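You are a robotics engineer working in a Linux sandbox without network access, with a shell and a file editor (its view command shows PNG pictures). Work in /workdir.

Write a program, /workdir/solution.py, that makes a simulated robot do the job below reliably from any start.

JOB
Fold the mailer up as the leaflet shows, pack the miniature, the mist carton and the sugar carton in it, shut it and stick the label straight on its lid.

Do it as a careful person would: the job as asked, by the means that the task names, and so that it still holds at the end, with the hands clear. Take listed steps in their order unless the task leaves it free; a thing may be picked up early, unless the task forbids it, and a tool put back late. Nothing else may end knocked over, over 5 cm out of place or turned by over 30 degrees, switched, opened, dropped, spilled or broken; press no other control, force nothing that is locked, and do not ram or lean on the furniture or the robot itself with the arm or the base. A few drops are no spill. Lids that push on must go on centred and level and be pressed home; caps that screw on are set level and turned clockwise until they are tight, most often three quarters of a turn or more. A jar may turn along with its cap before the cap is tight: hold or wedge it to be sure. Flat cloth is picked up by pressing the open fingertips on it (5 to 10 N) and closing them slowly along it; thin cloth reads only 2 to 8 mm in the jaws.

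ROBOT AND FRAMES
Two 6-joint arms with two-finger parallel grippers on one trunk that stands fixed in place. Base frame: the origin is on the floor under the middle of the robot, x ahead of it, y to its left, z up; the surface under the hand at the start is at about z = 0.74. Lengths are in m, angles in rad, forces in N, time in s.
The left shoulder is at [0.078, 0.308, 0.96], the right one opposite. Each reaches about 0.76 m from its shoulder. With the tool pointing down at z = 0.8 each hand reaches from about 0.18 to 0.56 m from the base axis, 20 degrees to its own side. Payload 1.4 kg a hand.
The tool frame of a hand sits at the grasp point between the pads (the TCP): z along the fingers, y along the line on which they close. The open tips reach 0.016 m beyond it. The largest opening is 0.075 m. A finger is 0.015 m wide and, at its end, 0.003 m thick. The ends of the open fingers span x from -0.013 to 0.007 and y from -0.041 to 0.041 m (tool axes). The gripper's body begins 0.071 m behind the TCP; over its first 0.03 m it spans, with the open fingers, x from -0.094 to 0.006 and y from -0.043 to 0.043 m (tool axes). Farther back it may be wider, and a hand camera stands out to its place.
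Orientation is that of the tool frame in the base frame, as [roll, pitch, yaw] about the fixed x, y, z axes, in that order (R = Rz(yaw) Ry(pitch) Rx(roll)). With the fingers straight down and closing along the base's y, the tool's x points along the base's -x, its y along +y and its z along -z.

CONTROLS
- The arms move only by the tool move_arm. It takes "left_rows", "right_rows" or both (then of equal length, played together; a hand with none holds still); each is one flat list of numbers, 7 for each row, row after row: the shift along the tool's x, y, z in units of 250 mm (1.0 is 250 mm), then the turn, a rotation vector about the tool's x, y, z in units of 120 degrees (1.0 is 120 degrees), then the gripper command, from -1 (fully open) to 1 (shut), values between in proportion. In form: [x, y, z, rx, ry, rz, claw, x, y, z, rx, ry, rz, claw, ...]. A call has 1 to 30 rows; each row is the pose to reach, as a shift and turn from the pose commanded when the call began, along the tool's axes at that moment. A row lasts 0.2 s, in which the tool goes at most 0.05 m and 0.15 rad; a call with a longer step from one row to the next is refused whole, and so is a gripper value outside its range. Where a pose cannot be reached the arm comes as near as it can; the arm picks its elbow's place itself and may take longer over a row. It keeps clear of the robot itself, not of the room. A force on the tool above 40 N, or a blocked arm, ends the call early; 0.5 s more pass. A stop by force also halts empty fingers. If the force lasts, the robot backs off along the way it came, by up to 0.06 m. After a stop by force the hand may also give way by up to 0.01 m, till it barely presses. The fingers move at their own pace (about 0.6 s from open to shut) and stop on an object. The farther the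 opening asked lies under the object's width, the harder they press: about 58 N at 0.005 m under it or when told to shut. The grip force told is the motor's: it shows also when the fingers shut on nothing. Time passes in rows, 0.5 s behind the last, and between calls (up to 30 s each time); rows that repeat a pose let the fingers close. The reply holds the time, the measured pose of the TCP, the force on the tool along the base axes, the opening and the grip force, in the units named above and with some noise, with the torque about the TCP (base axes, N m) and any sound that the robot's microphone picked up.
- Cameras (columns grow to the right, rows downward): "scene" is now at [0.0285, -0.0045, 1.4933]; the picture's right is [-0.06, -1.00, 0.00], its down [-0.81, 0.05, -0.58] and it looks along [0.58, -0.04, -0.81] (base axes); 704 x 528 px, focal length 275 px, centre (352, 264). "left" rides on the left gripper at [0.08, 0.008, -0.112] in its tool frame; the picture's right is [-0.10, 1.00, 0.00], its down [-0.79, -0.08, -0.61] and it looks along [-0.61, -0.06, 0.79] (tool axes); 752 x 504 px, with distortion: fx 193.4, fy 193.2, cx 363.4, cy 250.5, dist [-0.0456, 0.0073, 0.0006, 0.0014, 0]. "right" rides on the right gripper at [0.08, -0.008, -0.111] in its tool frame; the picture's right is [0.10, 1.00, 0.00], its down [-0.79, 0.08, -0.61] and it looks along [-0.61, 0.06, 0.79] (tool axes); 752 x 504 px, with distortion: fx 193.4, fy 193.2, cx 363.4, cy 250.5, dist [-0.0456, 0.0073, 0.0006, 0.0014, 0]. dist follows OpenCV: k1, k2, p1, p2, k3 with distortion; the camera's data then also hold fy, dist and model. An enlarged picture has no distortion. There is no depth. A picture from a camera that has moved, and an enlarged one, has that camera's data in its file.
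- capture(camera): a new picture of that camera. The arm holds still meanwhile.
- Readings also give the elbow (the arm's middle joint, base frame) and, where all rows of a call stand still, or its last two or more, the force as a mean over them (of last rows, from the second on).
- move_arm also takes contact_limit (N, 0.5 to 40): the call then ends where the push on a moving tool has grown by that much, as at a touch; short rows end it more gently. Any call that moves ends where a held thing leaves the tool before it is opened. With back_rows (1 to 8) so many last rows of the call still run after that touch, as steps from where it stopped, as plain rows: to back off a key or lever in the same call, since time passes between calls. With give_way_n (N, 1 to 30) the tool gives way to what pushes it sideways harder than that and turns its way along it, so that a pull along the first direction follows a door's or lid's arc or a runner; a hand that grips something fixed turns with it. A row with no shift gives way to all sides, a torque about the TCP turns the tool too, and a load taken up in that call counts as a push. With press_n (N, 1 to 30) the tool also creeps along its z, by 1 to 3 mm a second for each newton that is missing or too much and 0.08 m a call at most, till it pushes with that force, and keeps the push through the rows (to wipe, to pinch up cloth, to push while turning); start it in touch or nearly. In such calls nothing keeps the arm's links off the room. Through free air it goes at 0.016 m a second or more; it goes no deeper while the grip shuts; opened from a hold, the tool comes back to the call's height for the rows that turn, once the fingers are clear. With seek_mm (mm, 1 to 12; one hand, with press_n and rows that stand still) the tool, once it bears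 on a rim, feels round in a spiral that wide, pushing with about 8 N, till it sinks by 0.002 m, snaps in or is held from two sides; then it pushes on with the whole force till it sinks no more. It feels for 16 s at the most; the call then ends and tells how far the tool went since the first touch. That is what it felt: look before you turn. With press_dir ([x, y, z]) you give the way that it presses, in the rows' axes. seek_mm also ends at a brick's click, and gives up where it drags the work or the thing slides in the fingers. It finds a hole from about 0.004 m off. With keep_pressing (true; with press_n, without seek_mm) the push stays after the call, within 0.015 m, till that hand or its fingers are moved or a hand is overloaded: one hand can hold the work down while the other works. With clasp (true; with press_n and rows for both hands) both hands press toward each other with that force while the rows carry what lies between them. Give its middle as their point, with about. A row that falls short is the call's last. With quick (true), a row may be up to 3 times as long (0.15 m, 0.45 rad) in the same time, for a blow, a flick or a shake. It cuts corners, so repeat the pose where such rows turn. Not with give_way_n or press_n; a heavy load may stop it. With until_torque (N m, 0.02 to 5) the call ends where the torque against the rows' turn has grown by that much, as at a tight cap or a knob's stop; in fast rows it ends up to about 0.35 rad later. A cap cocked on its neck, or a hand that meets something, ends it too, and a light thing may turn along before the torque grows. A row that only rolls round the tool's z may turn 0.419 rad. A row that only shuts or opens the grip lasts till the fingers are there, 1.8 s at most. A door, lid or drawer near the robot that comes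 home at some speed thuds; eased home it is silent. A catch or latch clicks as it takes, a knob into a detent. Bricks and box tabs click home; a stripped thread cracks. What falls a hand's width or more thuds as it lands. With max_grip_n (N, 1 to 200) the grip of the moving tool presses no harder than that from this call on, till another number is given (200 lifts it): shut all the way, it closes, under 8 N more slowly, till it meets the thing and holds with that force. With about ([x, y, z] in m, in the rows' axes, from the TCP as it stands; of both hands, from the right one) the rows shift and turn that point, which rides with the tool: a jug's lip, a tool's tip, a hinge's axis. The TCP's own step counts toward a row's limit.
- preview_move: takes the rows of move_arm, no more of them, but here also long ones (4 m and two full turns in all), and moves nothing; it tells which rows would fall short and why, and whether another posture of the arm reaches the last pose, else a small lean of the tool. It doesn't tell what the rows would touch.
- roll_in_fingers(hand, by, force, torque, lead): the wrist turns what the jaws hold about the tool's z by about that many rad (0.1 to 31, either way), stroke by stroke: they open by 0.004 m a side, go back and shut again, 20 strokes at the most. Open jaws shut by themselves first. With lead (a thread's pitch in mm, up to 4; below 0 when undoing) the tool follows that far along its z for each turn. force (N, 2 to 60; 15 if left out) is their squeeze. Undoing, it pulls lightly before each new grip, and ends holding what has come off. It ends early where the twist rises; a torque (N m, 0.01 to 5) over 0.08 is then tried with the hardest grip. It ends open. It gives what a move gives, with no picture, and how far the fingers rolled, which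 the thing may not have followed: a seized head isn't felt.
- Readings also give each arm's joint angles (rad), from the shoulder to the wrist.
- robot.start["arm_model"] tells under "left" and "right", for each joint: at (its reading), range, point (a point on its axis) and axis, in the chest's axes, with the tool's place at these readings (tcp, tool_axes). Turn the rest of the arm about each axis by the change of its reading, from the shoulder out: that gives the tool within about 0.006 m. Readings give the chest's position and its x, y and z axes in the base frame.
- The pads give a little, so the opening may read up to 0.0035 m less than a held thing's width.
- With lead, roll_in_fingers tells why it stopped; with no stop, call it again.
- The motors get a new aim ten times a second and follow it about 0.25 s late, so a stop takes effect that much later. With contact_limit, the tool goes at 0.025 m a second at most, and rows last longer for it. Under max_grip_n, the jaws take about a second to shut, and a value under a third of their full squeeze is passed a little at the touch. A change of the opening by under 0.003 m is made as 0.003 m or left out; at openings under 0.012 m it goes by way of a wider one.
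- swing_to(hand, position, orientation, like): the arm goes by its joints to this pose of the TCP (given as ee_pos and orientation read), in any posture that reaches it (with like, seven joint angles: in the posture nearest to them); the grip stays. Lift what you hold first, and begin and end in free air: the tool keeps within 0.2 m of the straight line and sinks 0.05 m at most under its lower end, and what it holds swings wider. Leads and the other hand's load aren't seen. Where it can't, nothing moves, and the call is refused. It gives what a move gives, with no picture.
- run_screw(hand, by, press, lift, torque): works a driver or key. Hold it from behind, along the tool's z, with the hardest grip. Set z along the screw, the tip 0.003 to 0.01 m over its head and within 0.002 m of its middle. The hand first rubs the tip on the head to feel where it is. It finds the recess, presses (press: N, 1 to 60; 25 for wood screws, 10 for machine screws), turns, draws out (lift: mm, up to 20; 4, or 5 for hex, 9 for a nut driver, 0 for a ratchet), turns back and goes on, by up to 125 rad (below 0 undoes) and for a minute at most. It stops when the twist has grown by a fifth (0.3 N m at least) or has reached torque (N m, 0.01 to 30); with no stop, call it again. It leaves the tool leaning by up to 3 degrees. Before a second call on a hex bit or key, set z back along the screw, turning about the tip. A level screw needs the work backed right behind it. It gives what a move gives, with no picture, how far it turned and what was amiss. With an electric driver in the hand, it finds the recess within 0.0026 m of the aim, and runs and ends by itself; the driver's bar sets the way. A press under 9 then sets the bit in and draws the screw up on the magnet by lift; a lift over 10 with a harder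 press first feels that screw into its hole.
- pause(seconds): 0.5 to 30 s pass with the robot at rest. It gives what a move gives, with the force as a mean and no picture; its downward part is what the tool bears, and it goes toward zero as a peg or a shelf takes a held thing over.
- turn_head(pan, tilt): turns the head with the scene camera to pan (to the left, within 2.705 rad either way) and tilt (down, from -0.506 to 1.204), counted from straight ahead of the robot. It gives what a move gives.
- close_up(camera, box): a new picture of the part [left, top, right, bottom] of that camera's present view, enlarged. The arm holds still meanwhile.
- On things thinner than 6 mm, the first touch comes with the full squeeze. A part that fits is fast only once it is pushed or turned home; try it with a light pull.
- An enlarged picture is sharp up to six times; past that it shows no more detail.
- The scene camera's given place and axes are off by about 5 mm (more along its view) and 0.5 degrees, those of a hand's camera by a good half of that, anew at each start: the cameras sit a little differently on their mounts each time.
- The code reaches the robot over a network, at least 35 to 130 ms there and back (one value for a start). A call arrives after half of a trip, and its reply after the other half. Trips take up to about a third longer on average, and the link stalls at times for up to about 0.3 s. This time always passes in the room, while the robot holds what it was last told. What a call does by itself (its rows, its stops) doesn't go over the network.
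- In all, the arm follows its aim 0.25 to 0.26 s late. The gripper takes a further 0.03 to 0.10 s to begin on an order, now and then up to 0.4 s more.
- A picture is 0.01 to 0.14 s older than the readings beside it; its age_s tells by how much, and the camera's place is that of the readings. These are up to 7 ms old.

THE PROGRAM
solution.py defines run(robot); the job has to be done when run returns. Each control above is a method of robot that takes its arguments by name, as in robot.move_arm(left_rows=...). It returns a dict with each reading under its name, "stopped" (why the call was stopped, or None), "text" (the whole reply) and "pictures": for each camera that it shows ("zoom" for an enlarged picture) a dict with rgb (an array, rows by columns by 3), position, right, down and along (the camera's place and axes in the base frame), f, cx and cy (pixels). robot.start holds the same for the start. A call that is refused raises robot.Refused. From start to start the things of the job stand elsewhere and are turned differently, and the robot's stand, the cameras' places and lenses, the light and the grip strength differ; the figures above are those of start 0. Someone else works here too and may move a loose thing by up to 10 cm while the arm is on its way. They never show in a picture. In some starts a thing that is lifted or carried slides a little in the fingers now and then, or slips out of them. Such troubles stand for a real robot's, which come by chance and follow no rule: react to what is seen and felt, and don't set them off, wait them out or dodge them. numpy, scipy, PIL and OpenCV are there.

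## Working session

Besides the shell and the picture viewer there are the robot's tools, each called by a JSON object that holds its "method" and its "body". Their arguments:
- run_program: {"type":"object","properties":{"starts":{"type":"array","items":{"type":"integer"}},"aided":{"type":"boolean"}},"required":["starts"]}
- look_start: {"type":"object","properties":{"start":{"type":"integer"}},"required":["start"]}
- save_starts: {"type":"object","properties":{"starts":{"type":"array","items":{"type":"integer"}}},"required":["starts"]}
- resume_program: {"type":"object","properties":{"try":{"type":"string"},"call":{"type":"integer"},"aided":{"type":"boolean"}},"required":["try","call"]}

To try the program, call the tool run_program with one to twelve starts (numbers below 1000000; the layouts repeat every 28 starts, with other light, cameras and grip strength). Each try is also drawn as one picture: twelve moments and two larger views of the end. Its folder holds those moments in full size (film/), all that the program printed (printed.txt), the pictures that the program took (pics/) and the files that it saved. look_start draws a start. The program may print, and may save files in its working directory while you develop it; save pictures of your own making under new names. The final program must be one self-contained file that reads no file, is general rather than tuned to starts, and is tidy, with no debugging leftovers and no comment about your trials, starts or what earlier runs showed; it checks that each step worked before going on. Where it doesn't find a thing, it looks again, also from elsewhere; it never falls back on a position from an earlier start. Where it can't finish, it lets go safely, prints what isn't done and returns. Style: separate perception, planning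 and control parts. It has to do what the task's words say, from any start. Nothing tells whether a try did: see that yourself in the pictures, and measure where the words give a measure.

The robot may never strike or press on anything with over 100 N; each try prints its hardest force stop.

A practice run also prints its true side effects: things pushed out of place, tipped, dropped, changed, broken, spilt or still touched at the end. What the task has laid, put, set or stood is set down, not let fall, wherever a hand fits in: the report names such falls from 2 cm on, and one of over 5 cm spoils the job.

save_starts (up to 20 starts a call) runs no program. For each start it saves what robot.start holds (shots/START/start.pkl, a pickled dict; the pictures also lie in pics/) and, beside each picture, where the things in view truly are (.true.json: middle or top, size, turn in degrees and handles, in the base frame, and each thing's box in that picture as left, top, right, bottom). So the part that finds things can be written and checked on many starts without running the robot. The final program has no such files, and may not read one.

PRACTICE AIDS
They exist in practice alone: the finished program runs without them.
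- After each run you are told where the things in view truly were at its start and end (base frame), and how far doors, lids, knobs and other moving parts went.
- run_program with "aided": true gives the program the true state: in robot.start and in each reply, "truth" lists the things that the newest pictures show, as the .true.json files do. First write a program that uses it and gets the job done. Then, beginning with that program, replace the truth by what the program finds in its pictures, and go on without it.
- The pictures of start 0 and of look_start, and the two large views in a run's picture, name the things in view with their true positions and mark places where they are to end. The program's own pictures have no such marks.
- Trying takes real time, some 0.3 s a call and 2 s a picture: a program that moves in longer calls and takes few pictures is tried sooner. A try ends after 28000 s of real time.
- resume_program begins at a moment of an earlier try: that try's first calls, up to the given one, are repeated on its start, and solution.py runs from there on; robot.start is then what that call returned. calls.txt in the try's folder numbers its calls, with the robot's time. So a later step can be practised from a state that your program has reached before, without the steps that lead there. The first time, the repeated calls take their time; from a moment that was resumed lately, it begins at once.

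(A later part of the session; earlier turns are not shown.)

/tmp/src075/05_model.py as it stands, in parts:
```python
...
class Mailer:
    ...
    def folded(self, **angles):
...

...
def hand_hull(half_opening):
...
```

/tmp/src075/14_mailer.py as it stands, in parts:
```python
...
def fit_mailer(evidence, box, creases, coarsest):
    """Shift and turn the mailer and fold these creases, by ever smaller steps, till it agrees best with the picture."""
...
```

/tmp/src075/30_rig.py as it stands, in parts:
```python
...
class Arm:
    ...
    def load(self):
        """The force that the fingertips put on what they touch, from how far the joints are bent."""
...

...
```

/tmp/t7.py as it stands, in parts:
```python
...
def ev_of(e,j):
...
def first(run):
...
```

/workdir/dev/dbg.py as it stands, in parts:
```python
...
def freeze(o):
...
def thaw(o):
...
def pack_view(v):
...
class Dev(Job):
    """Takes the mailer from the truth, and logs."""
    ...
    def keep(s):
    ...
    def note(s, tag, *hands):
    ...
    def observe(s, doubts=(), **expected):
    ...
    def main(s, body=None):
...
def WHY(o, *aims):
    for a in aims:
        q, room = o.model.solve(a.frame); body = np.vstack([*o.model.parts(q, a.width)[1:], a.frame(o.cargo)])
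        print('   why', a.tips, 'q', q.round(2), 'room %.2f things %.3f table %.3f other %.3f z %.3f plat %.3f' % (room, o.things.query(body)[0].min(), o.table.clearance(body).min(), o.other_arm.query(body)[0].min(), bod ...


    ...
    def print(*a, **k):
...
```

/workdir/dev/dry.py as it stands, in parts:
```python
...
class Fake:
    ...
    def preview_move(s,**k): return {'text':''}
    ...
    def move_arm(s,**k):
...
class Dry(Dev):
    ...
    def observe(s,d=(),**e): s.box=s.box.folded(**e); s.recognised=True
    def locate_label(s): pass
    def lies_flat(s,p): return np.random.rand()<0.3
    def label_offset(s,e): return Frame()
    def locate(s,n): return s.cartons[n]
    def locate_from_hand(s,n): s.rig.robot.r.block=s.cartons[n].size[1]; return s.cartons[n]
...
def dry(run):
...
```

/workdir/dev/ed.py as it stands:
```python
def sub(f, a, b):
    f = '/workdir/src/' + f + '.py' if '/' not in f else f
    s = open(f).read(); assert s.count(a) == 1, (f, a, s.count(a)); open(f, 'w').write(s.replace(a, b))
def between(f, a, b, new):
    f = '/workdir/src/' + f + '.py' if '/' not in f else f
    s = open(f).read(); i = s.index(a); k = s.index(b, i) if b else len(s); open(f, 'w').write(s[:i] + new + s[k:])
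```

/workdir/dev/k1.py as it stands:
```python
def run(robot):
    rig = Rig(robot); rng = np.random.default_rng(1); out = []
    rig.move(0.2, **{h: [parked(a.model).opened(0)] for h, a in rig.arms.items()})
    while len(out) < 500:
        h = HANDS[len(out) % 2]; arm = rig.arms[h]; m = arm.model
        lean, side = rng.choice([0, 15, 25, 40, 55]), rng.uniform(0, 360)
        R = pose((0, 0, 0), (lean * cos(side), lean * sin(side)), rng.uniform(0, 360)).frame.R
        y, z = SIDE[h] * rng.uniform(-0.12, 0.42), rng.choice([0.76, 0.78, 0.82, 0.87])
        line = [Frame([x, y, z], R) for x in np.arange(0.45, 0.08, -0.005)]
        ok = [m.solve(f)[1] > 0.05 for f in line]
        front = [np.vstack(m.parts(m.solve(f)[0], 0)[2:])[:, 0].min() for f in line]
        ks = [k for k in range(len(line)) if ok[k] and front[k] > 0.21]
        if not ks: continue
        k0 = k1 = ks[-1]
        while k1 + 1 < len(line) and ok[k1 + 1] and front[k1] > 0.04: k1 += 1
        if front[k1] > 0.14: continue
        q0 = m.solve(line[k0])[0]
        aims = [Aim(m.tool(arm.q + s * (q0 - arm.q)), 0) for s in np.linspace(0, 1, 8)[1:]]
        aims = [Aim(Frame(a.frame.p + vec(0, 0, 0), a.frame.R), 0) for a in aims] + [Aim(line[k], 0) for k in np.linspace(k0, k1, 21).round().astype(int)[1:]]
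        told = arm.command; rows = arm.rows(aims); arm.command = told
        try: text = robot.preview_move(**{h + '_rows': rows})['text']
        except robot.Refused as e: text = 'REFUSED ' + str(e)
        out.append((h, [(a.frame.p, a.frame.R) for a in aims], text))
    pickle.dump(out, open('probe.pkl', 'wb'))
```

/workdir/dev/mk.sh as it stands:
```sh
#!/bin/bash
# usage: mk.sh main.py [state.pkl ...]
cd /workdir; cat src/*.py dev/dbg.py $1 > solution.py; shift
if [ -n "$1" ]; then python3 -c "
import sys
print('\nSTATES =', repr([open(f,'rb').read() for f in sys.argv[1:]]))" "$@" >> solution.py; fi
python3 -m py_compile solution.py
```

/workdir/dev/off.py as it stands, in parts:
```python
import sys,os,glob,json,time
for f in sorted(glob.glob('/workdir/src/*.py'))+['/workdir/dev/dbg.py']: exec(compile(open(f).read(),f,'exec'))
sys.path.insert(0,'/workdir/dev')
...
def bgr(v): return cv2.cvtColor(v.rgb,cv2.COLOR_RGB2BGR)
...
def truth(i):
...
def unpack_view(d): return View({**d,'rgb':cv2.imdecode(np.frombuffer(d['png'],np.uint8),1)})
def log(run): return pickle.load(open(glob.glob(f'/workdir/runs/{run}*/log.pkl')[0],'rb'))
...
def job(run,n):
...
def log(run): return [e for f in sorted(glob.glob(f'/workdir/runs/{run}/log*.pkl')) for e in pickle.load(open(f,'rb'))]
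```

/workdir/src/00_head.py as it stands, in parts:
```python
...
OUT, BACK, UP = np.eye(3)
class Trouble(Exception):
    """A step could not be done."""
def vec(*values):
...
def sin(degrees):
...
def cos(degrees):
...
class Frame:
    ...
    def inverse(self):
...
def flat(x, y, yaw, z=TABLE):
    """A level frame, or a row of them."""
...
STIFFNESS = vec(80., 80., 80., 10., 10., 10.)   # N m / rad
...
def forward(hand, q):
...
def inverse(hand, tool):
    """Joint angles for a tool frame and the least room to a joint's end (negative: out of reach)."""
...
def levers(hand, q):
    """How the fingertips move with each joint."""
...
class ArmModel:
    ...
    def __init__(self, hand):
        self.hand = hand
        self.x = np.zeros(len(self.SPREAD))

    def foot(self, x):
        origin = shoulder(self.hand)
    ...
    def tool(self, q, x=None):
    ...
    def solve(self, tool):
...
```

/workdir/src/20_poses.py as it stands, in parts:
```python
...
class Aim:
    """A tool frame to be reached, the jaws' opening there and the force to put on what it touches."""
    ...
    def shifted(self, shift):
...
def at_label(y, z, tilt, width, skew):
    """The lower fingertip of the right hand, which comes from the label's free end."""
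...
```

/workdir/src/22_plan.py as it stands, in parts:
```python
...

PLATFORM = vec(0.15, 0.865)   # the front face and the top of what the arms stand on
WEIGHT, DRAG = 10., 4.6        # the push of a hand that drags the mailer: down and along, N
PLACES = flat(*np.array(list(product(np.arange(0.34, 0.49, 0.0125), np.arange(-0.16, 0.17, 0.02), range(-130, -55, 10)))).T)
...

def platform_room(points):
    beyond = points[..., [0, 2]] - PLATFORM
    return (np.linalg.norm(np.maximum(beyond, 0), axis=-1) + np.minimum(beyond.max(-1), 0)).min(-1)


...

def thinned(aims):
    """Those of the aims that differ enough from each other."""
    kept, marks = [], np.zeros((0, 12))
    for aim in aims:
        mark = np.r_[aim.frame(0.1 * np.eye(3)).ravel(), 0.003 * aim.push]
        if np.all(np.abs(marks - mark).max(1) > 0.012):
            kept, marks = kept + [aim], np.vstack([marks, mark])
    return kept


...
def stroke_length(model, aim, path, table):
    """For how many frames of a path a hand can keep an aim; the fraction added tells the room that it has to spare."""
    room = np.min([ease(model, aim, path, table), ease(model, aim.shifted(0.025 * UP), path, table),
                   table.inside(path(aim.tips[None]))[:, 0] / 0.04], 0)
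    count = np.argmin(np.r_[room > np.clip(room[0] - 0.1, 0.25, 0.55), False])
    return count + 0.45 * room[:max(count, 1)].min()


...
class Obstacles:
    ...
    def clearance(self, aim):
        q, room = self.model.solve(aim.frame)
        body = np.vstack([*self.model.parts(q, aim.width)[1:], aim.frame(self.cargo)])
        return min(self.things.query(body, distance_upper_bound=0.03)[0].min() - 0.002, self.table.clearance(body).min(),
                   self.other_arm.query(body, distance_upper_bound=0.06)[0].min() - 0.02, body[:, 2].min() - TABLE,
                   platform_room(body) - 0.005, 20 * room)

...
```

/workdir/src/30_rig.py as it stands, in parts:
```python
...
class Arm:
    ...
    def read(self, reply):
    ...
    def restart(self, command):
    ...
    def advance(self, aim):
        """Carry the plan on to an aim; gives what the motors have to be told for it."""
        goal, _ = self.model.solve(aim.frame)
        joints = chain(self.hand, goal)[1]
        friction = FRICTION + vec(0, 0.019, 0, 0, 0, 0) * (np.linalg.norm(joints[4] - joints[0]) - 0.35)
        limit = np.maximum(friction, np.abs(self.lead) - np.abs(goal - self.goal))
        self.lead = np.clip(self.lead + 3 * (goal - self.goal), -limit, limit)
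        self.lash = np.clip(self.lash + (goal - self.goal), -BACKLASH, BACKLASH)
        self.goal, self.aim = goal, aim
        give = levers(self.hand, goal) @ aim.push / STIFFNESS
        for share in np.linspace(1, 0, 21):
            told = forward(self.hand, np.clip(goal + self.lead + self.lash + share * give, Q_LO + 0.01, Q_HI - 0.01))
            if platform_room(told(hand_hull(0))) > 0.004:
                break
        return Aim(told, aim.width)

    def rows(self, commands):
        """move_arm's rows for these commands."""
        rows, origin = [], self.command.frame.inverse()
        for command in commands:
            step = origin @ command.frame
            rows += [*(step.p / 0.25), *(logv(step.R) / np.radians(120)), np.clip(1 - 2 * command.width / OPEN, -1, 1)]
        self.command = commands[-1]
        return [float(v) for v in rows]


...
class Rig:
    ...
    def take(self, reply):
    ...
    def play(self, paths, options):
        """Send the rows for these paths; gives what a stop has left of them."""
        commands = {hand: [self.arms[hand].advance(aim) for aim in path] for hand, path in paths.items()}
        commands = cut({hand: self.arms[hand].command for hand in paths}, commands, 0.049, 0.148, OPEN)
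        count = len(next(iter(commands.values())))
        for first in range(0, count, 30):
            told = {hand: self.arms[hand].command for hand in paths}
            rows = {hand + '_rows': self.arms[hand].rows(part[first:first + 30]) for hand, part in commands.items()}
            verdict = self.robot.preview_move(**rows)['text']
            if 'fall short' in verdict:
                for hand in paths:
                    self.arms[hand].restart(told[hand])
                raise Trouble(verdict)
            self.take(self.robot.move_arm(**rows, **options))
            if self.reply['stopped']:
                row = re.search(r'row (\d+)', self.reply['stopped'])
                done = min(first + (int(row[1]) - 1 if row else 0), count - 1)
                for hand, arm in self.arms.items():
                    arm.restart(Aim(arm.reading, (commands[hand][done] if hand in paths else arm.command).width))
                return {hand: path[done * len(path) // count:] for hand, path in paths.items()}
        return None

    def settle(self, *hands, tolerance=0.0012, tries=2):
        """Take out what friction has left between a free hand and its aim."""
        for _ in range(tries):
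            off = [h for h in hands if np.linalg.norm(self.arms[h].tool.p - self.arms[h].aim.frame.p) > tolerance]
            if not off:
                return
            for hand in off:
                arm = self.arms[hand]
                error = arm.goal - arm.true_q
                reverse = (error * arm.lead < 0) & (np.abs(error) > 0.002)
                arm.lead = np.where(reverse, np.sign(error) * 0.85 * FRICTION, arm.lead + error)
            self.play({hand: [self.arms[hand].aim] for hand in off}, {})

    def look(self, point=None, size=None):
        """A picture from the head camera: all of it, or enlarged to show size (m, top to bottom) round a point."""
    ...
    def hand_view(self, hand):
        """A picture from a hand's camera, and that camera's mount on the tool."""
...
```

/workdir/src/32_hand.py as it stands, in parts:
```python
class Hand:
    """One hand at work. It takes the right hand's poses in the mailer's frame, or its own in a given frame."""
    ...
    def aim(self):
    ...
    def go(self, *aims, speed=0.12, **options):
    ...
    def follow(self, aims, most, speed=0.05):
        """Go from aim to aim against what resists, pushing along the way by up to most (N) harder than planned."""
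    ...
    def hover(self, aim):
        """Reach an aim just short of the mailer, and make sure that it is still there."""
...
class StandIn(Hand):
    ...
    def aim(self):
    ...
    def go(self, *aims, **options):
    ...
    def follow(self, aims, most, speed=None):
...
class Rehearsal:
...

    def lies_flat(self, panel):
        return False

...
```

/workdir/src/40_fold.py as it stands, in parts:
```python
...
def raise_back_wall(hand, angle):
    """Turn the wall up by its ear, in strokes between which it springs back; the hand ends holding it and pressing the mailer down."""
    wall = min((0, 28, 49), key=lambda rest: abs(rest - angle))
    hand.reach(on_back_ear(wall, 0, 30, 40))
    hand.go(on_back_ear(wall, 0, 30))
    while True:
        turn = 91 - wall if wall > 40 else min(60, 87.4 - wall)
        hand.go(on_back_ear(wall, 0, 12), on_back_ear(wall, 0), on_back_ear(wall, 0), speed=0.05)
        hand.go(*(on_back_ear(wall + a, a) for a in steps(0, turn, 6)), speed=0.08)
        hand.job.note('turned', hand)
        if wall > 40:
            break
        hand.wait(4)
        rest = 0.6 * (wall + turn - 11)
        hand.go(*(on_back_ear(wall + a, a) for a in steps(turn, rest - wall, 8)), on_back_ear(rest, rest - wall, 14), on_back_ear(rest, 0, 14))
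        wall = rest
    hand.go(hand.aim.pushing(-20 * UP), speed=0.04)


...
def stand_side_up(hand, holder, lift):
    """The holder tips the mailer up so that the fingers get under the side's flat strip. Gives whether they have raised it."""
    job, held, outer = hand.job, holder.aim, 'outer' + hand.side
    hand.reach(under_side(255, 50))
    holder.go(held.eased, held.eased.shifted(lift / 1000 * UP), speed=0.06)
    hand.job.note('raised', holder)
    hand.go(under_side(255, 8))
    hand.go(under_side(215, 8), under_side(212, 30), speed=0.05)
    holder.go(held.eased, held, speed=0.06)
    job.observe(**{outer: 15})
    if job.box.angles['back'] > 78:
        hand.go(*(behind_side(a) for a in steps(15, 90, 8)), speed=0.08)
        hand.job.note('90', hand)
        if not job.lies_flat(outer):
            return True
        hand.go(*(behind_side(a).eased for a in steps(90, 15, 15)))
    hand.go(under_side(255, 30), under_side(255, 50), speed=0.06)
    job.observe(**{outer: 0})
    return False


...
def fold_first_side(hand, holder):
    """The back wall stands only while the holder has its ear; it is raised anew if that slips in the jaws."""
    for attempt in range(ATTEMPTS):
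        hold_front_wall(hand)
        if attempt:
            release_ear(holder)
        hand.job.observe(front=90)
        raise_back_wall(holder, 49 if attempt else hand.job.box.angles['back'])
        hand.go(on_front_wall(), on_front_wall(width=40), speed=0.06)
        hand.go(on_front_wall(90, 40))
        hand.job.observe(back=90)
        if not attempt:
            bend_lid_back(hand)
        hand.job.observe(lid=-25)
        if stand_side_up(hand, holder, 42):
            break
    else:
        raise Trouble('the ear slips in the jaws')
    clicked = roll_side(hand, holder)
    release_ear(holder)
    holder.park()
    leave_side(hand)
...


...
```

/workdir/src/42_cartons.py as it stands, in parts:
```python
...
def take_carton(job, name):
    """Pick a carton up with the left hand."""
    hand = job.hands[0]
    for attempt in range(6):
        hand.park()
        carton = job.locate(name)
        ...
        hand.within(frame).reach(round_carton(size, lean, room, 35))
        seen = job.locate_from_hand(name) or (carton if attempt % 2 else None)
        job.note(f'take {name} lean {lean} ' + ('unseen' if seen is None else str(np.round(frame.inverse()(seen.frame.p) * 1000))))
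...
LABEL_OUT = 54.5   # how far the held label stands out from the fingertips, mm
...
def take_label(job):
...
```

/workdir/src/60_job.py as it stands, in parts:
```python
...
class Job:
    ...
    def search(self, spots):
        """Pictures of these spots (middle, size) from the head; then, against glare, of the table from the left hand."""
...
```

View /workdir/pics/m.png

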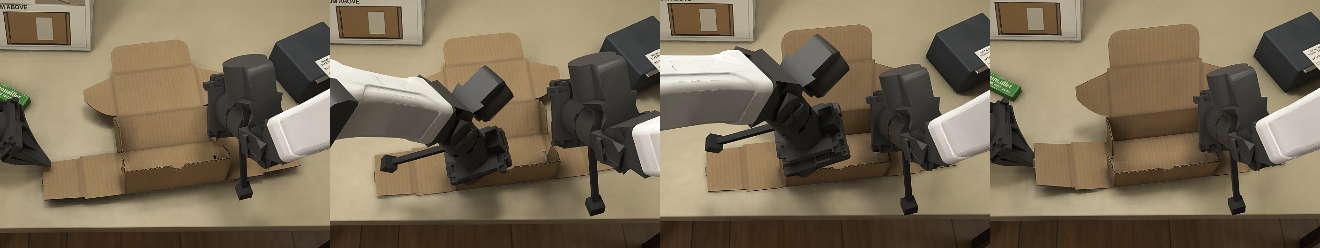

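```bash
cd /workdir; python3 - <<'E'
exec(open('dev/ed.py').read())
# body room
sub('22_plan', "PLATFORM = vec(0.15, 0.865)   # the front face and the top of what the arms stand on\n", """# The balls round a hand that the robot keeps off itself: middle and radius (mm), and whether they move with a finger.
HAND_BALLS = np.array([(1, 0, 6, 28, 1), (-5, 8, -34, 33, 1), (2, 20, -61, 26, 1), (-83, 13, -63, 34, 1),
                       (-88, 49, -78, 16, 0), (-9, 26, -66, 33, 0), (91, 0, -123, 31, 0), (-46, 0, -185, 44, 0)])
""")
sub('22_plan', "WEIGHT, DRAG = 10., 4.6        #", "WEIGHT, DRAG = 10., 4.6   #")
between('22_plan', 'def platform_room', 'def thinned', '''def body_room(model, tool, width):
    """How far a hand, as the motors read it, is from where the robot stops it before its platform and the arms' feet."""
    middles = HAND_BALLS[:, :3] / 1000 + np.outer(HAND_BALLS[:, 4], width / 2 * BACK)
    x, y, z = np.moveaxis(tool(np.vstack([middles, middles * (1, -1, 1)])), -1, 0)
    platform = np.hypot(np.maximum(x - 0.145, 0), np.maximum(np.abs(z - 0.826) - 0.025, 0))
    foot = np.hypot(x - 0.078, np.abs(y) - 0.308) - 0.042
    return (np.minimum(platform, foot) - np.tile(HAND_BALLS[:, 3], 2) / 1000).min(-1) - model.shyness


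def ease(model, aim, frames, table):
    """How much room an arm has for an aim given in these frames: 1 is plenty, 0 is none."""
    rooms = [model.solve(frames @ aim.frame)[1] / 0.15]
    if table:
        rooms.append((table.clearance((frames @ aim.frame)(hand_hull(round(aim.width * 500)))).min(-1) - 0.006) / 0.025)
    told = aim.frame
    if aim.push.any():
        usual = flat(0.41, 0., -90.) if frames.p.ndim > 1 else frames
        q = inverse(model.hand, usual @ aim.frame)[0]
        told = usual.inverse() @ forward(model.hand, q + levers(model.hand, q) @ usual.R @ aim.push / STIFFNESS)
        rooms.append(model.solve(frames @ told)[1] / 0.1)
    margin = 0.0003 * np.linalg.norm(aim.push)
    rooms.append((body_room(model, model.foot(model.x).inverse() @ frames @ told, aim.width) - margin) / 0.022)
    return np.minimum(np.min(rooms, 0), 1.)


''')
sub('22_plan', "platform_room(body) - 0.005, 20 * room)", "body_room(self.model, forward(self.model.hand, q), aim.width) + 0.005, 20 * room)")
sub('22_plan', """    room = np.min([ease(model, aim, path, table), ease(model, aim.shifted(0.025 * UP), path, table),
""", """    room = np.min([ease(model, aim, path, table), ease(model, aim.shifted(0.025 * UP), path, table),
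                   body_room(model, model.foot(model.x).inverse() @ path @ aim.frame, aim.width) / 0.04,
""")
sub('00_head', "        self.x = np.zeros(len(self.SPREAD))\n", "        self.x = np.zeros(len(self.SPREAD))\n        self.shyness = 0.   # the further distance from the robot's body that refused moves have taught it\n")
sub('30_rig', "if platform_room(told(hand_hull(0))) > 0.004:", "if body_room(self.model, told, aim.width) > 0.003:")
between('30_rig', "        count = len(next(iter(commands.values())))", "    def settle(", '''        first, count = 0, len(next(iter(commands.values())))
        while first < count:
            batch = self.approved({hand: part[first:first + 30] for hand, part in commands.items()})
            self.take(self.robot.move_arm(**self.rows(batch), **options))
            if self.reply['stopped']:
                row = re.search(r'row (\\d+)', self.reply['stopped'])
                done = min(first + (int(row[1]) - 1 if row else 0), count - 1)
                for hand, arm in self.arms.items():
                    arm.restart(Aim(arm.reading, (commands[hand][done] if hand in paths else arm.command).width))
                return {hand: path[done * len(path) // count:] for hand, path in paths.items()}
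            for hand, part in batch.items():
                self.arms[hand].command = part[-1]
            first += len(part)
        return None

    def rows(self, batch):
        return {hand + '_rows': self.arms[hand].rows(part) for hand, part in batch.items()}

    def approved(self, batch):
        """As many of these commands as the robot can follow. It judges by the jaws' present opening, so the rest may do later."""
        while all(batch.values()):
            verdict = self.robot.preview_move(**self.rows(batch))['text']
            if 'fall short' not in verdict:
                return batch
            size = max(int(re.search(r'row (\\d+)', verdict)[1]) - 2, 0)
            batch = {hand: part[:size] for hand, part in batch.items()}
        for hand in batch:
            arm = self.arms[hand]
            arm.restart(arm.command)
            if f'{hand} hand would' in verdict and 'body' in verdict:
                arm.model.shyness = min(arm.model.shyness + 0.006, 0.018)
        raise Trouble(verdict)

''')
sub('30_rig', "        self.command = commands[-1]\n", "")
open('dev/dbg.py','a').write('ArmModel.shyness = 0.\n')
sub('/workdir/dev/dbg.py', 'platform_room(body)', 'body_room(o.model, forward(o.model.hand, q), a.width)')
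# carton
sub('42_cartons', '''    """Pick a carton up with the left hand."""
    hand = job.hands[0]
    for attempt in range(6):
''', '''    """Pick a carton up with the left hand. Where its camera and the head's disagree, the head looks again and then decides."""
    hand, doubted = job.hands[0], None
    for _ in range(6):
''')
sub('42_cartons', "job.locate_from_hand(name) or (carton if attempt % 2 else None)", "job.locate_from_hand(name)")
sub('42_cartons', '''> 0.02:
            continue
        taker''', '''> 0.02:
            if doubted is None or np.linalg.norm(doubted - frame.p) > 0.008:
                doubted = frame.p
                continue
            seen = carton
        taker''')
# back wall
sub('40_fold', "    wall = min((0, 28, 49), key=lambda rest: abs(rest - angle))\n", "    wall = 0 if angle < 12 else min(angle + 4, 80)\n")
sub('40_fold', "        hand.job.observe(front=90)\n        raise_back_wall(holder, 49 if attempt else hand.job.box.angles['back'])\n", "        hand.job.observe(front=90)\n        raise_back_wall(holder, hand.job.back_angle())\n")
sub('40_fold', "    if job.box.angles['back'] > 78:", "    if job.box.stands_open or job.back_angle() > 82:")
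sub('60_job', "    def lies_flat(self, panel):", '''    def back_angle(self):
        """How far the back wall is up, told by the lid on it, which is either straight or bent back."""
        evidence, known = self.evidence(0.46), {'front': 90, 'flap': 0, 'lid': -25 if self.box.angles['lid'] < -12 else 0}
        seen = max((fit_mailer(evidence, self.box.folded(back=angle, **known), ['back'], 16) for angle in (0, 40, 90)), key=evidence.score)
        self.note(f"back {seen.angles['back']:.0f}")
        if abs(seen.angles['back'] - self.box.angles['back']) > 8:
            self.box = seen
        return seen.angles['back']

    def lies_flat(self, panel):''')
sub('32_hand', "    def lies_flat(self, panel):", "    def back_angle(self):\n        return self.box.angles['back']\n\n    def lies_flat(self, panel):")
sub('/workdir/dev/dry.py', "    def locate_label(s): pass\n", "    def locate_label(s): pass\n    def back_angle(s): return s.box.angles['back']\n")
E
cat > /tmp/t8.py <<'E'
__name__='x'
exec(open('/tmp/t7.py').read())
for d in sorted(glob.glob('/workdir/runs/08[03]_start*')):
    run=d.split('/')[-1]; j=first(run); out=[]; j.note=lambda *a:None
    for e in log(run):
        P=e['prior']['angles']
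        if e['step']==5 and e['tag']=='observe' and ((P['outerL']==15 and P['back']>70) or (P['front']==90 and P['back']==0)) and len(out)<3:
            ev=ev_of(e,j); j.box=thaw(e['seen']); j.evidence=lambda s:ev
            out.append(f"{j.back_angle():.0f}/{e['true']['angles']['back']:.0f}")
    print(run[-8:],*out,end='; ')
E
timeout 560 python3 /tmp/t8.py; python3 - <<'E'
import cv2,glob,numpy as np
fs=sorted(glob.glob('/workdir/runs/083_start156/pics/*.png'),key=lambda f:int(f.split('/')[-1].split('_')[0]))[-9:]
ims=[cv2.resize(cv2.imread(f),(330,248)) for f in fs[2:6]]
cv2.imwrite('/workdir/pics/m.png',np.hstack(ims))
E
```

```text
_start10 -1/0 90/88; start131 -1/-0 90/87; _start15 -1/-0 90/88 89/88; _start39 -1/0 86/87; _start58 -1/-0 90/88; _start59 -0/-0 42/41 91/93; _start62 -0/-0 90/87; _start72 0/-0 89/88; _start74 -0/-0 90/88; 0_start8 -0/-0 88/88; _start85 -1/-0 90/88; 0_start9 -0/0 90/88; start140 -1/0 90/88; start141 -1/-0 90/88; start144 -0/0 90/88; start145 -0/0 90/88; start146 -0/0 90/88; start151; start152 -0/0 89/88; start153 -1/0 89/88; start154 -1/-0 30/45 78/77; start156 0/-0 88/88; start158 -0/0 88/88; start159 -1/0 88/88; 
```

View /workdir/pics/m.png

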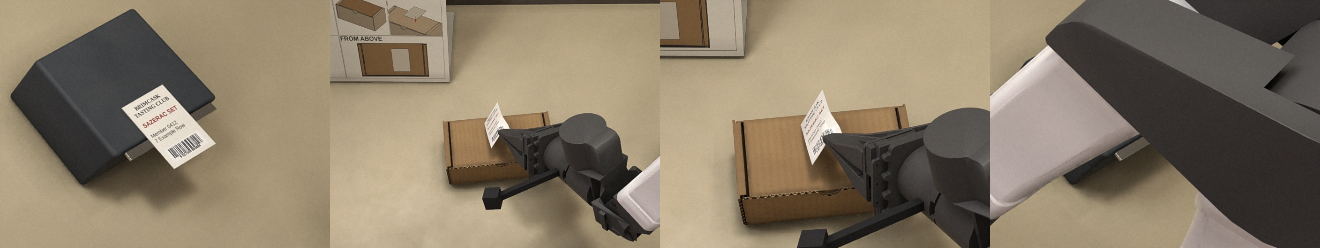

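```bash
cd /workdir; python3 - <<'E'
import cv2,glob,numpy as np
ims=[]
for s,k in ((156,-5),(158,-4),(156,-1)):
    fs=sorted(glob.glob(f'/workdir/runs/083_start{s}/pics/*.png'),key=lambda f:int(f.split('/')[-1].split('_')[0]))
    ims.append(cv2.imread(fs[k])[150:480,150:560])
cv2.imwrite('/workdir/pics/m.png',np.hstack(ims))
E
grep -h "held label\|^#[0-9]* label" runs/083*/out.txt | sed 's/array//; s/np.float64//' | cut -c1-64 | paste - - ; sed -n '1163,1186p' runs/083_start156/calls.txt | grep -v prev | awk '{printf "%s:%s:%s ", $1,$2,substr($4,1,4)}'
```

```text
#1110 held label (([-0.0013, -0.0033,  0.    ]), (1.295670092087	#1143 label (([ 0.0005, -0.0015,  0.    ]), (-1.245418923718816)
#981 held label (([-0.0002, -0.0077,  0.    ]), (1.4435960569243	#1018 label (([ 0.0027, -0.0002,  0.    ]), (-1.1797622335257643
#994 held label (([ 0.0006, -0.0034,  0.    ]), (0.2728296753423	#1029 label (([ 0.0012, -0.0015,  0.    ]), (0.46239900514335364
#991 held label (([ 0.0005, -0.0062,  0.    ]), (1.0041371266030	#1028 label (([ 0.0026, -0.0031,  0.    ]), (-1.2467389846201373
#1018 held label (([-0.0035, -0.0023,  0.    ]), (0.443766429055	#1053 label (([-0.0031, -0.0018,  0.    ]), (-1.0525864485751555
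#1108 held label (([ 0.0005, -0.0042,  0.    ]), (0.231443129182	#1145 label (([ 0.0014, -0.0036,  0.    ]), (0.39791159881986))
#1182 held label None	#1218 label (([-0.0101,  0.0038,  0.    ]), (7.382933682382131))
#983 held label (([ 0.0027, -0.001 ,  0.    ]), (-0.183628390042	#1020 label (([ 0.0007, -0.0022,  0.    ]), (0.7477262205884331)
#1038 held label (([-0.003 , -0.0042,  0.    ]), (0.479438267213	#1073 label (([-0.0006, -0.0046,  0.    ]), (-0.8549114104675084
1163:1274.5:clos 1164:1274.7:clos 1166:1279.6:move 1168:1281.2:move 1170:1282.1:move 1172:1283.0:move 1174:1286.1:move 1176:1287.8:move 1178:1294.6:move 1180:1295.5:move 1181:1295.7:clos 1182:1295.9:clos 1183:1296.1:clos 1185:1297.3:move 
```

View /workdir/pics/m.png

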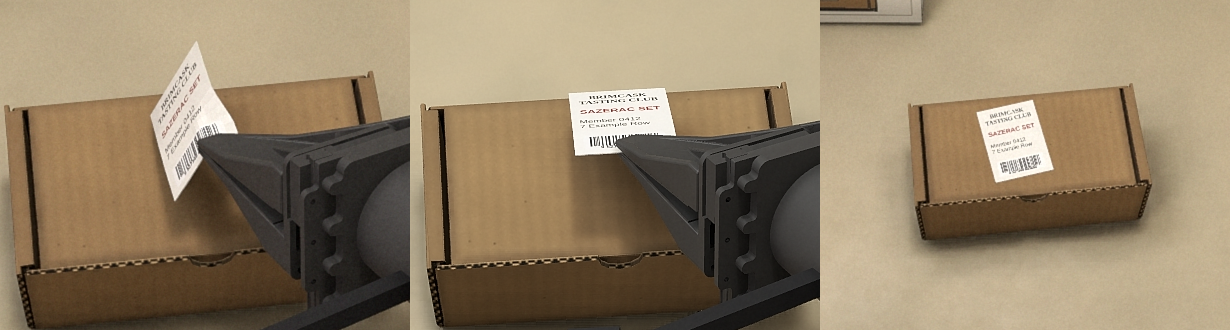

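```bash
cd /workdir; grep -n "slip\|STOP\|: \|raised" runs/083_start156/out.txt | cut -c1-130 | head; cat > dev/k2.py <<'E'

def run(robot):
    j = Dev(robot); go = Hand.go; pics = []
    def spy(self, *a, **k):
        go(self, *a, **k); snap()
    def snap():
        arm = j.rig.arms['right']
        pics.append(dict(n=j.rig.robot.n, head=pack_view(j.look(arm.aim.tips, 0.2)), hand=pack_view(j.rig.hand_view('right')[0]), arm=freeze(arm), box=freeze(j.box), tint=j.tint, T=j.rig.robot.truth.get('label')))
    def body():
        take_label(j); j.keep()
        j.R.hover(at_label(34 - LABEL_OUT * cos(28), 69.5 + LABEL_OUT * sin(28), 62, 0, j.skew).shifted(0.03 * UP)); snap()
    Hand.go = spy
    j.main(body); pickle.dump(pics, open('pics.pkl', 'wb'))
E
bash dev/mk.sh dev/k2.py runs/083_start156/state1162.pkl
```

```text
67:the back and left walls: there is no room for the mist carton
78: 637 raised R(e 0,-1,-1 L 1,-3,4 w2) B=60 |-1,3,4 t27
85:#666 heard: click
94: 716 raised L(e 3,-2,-3 L 0,-1,5 w9) |-6,-2,0
101:#745 heard: click
118:#915 STOP stopped in row 9 (left hand): the held thing left the tool; the commanded pose is now the measured one
120:packing the sugar carton: the carton has slipped out of the fingers
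132:#1036 STOP stopped in row 19 (right hand): the held thing left the tool; the commanded pose is now the measured one
```

{"method": "resume_program", "body": {"try": "083_start156", "call": 1162, "aided": true}}

```text
start 156: the program ran to its end; ended at 1297 s after 28 calls; force stops 0; side effects: gs label is still touched; picture: runs/086_start156/film.png
truly, at the start (base frame, m): mailer middle [0.246, -0.065, 0.741], turned -89.0 degrees; miniature middle [0.422, 0.177, 0.75], turned -100.0 degrees; mailer inside top [0.25, -0.065, 0.743], turned -89.0 degrees; mist carton middle [0.47, 0.319, 0.748], turned -76.0 degrees; sugar carton middle [0.509, 0.121, 0.748], turned -7.0 degrees; label middle [0.31, -0.408, 0.815], turned -61.0 degrees; mailer right back ear middle [0.327, -0.173, 0.741], turned to 0.0 degrees (shut 90.0, open 0.0); mailer right lid wing middle [0.406, -0.167, 0.741], turned to 0.0 degrees (shut 90.0, open 0.0); mailer left inner wall middle [0.241, 0.135, 0.741], turned to -0.0 degrees (shut 90.0, open 0.0); mailer left wall top middle [0.242, 0.099, 0.741], turned to -0.0 degrees (shut 90.0, open 0.0); mailer left back ear middle [0.322, 0.047, 0.741], turned to 0.0 degrees (shut 90.0, open 0.0); mailer left outer wall middle [0.243, 0.062, 0.741], turned to -0.0 degrees (shut 90.0, open 0.0); mailer back wall middle [0.326, -0.063, 0.741], turned to -0.0 degrees (shut 90.0, open 0.0); mailer right outer wall middle [0.249, -0.192, 0.741], turned to -0.0 degrees (shut 90.0, open 0.0); mailer lid middle [0.404, -0.061, 0.741], turned to -0.0 degrees (shut 90.0, open 0.0); mailer left lid wing middle [0.401, 0.045, 0.741], turned to 0.0 degrees (shut 90.0, open 0.0)
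truly, at the end (base frame, m): mailer middle [0.396, -0.013, 0.741], turned -84.0 degrees; miniature middle [0.395, -0.012, 0.753], turned -84.0 degrees; mailer inside top [0.399, -0.012, 0.743], turned -84.0 degrees; mist carton middle [0.393, -0.012, 0.771], turned -84.0 degrees; sugar carton middle [0.392, -0.012, 0.788], turned -84.0 degrees; label middle [0.398, -0.005, 0.85], turned -83.0 degrees; mailer lid middle [0.396, -0.013, 0.806], turned to 91.5 degrees (shut 90.0, open 0.0); mailer tuck flap middle [0.352, -0.017, 0.774], turned to 88.1 degrees (shut 90.0, open 0.0); mailer front wall middle [0.349, -0.018, 0.775], turned to 89.2 degrees (shut 90.0, open 0.0); mailer right wall top middle [0.405, -0.103, 0.809], turned to 83.2 degrees (shut 90.0, open 0.0); mailer right lid wing middle [0.406, -0.089, 0.783], turned to 102.4 degrees (shut 90.0, open 0.0); mailer left wall top middle [0.386, 0.077, 0.809], turned to 82.4 degrees (shut 90.0, open 0.0); mailer back wall middle [0.441, -0.008, 0.775], turned to 91.1 degrees (shut 90.0, open 0.0); mailer left lid wing middle [0.39, 0.064, 0.783], turned to 100.6 degrees (shut 90.0, open 0.0); mailer right inner wall middle [0.404, -0.099, 0.777], turned to 96.2 degrees (shut 90.0, open 0.0); mailer right front ear middle [0.378, -0.105, 0.774], turned to 89.4 degrees (shut 90.0, open 0.0)
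truly, parts that move: mailer right back ear turns from 90 (shut) to 0 (open) degrees: 0 at the start, 0 to 160.7 on the way, 89.4 at the end; mailer right lid wing turns from 90 (shut) to 0 (open) degrees: 0 at the start, 0 to 172 on the way, 102.4 at the end; mailer left inner wall turns from 90 (shut) to 0 (open) degrees: -0 at the start, -0 to 110.2 on the way, 96.9 at the end; mailer left wall top turns from 90 (shut) to 0 (open) degrees: -0 at the start, -0.2 to 98.8 on the way, 82.4 at the end; mailer left back ear turns from 90 (shut) to 0 (open) degrees: 0 at the start, 0 to 161.8 on the way, 90.7 at the end; mailer left outer wall turns from 90 (shut) to 0 (open) degrees: -0 at the start, -5.9 to 90.4 on the way, 89.6 at the end; mailer back wall turns from 90 (shut) to 0 (open) degrees: -0 at the start, -0 to 91.2 on the way, 91.1 at the end; mailer right outer wall turns from 90 (shut) to 0 (open) degrees: -0 at the start, -0 to 90.3 on the way, 89.6 at the end
last state 1190 t 1296.9
```

```bash
cd /workdir
cat > /tmp/t9.py <<'E'
exec(open('/workdir/dev/off.py').read())
P=pickle.load(open('/workdir/runs/086_start156/pics.pkl','rb'))
a=[];b=[]
for p in P:
    arm=thaw(p['arm']); print(p['n'],arm.width,arm.aim.tips,p['T'] and {k:p['T'][k] for k in ('centre','yaw','tilt') if k in p['T']})
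    a.append(cv2.resize(bgr(unpack_view(p['head']))[80:450,110:600],(300,226))); b.append(cv2.resize(bgr(unpack_view(p['hand']))[130:340,225:505],(300,226)))
cv2.imwrite('/workdir/pics/m.png',np.vstack([np.hstack(a),np.hstack(b)]))
E
python3 /tmp/t9.py; ls runs/086_start156; grep -c body_room src/22_plan.py
```

```text
1169 0.0293 [ 0.3066 -0.428   0.8162] {'centre': [0.31, -0.408, 0.815], 'yaw': -61.0, 'tilt': 0}
1177 0.0002 [ 0.3111 -0.4255  0.855 ] {'centre': [0.302, -0.402, 0.84], 'yaw': -61.0, 'tilt': 48}
1181 0.0002 [ 0.307  -0.4278  0.885 ] {'centre': [0.295, -0.406, 0.868], 'yaw': -61.0, 'tilt': 52}
1188 0.0002 [ 0.396  -0.0214  0.8651] {'centre': [0.398, -0.005, 0.85], 'yaw': -83.0, 'tilt': 33}
calls.txt
film
film.png
log0000.pkl
out.txt
pics
pics.pkl
printed.txt
solution.py
state1183.pkl
state1190.pkl
4
```

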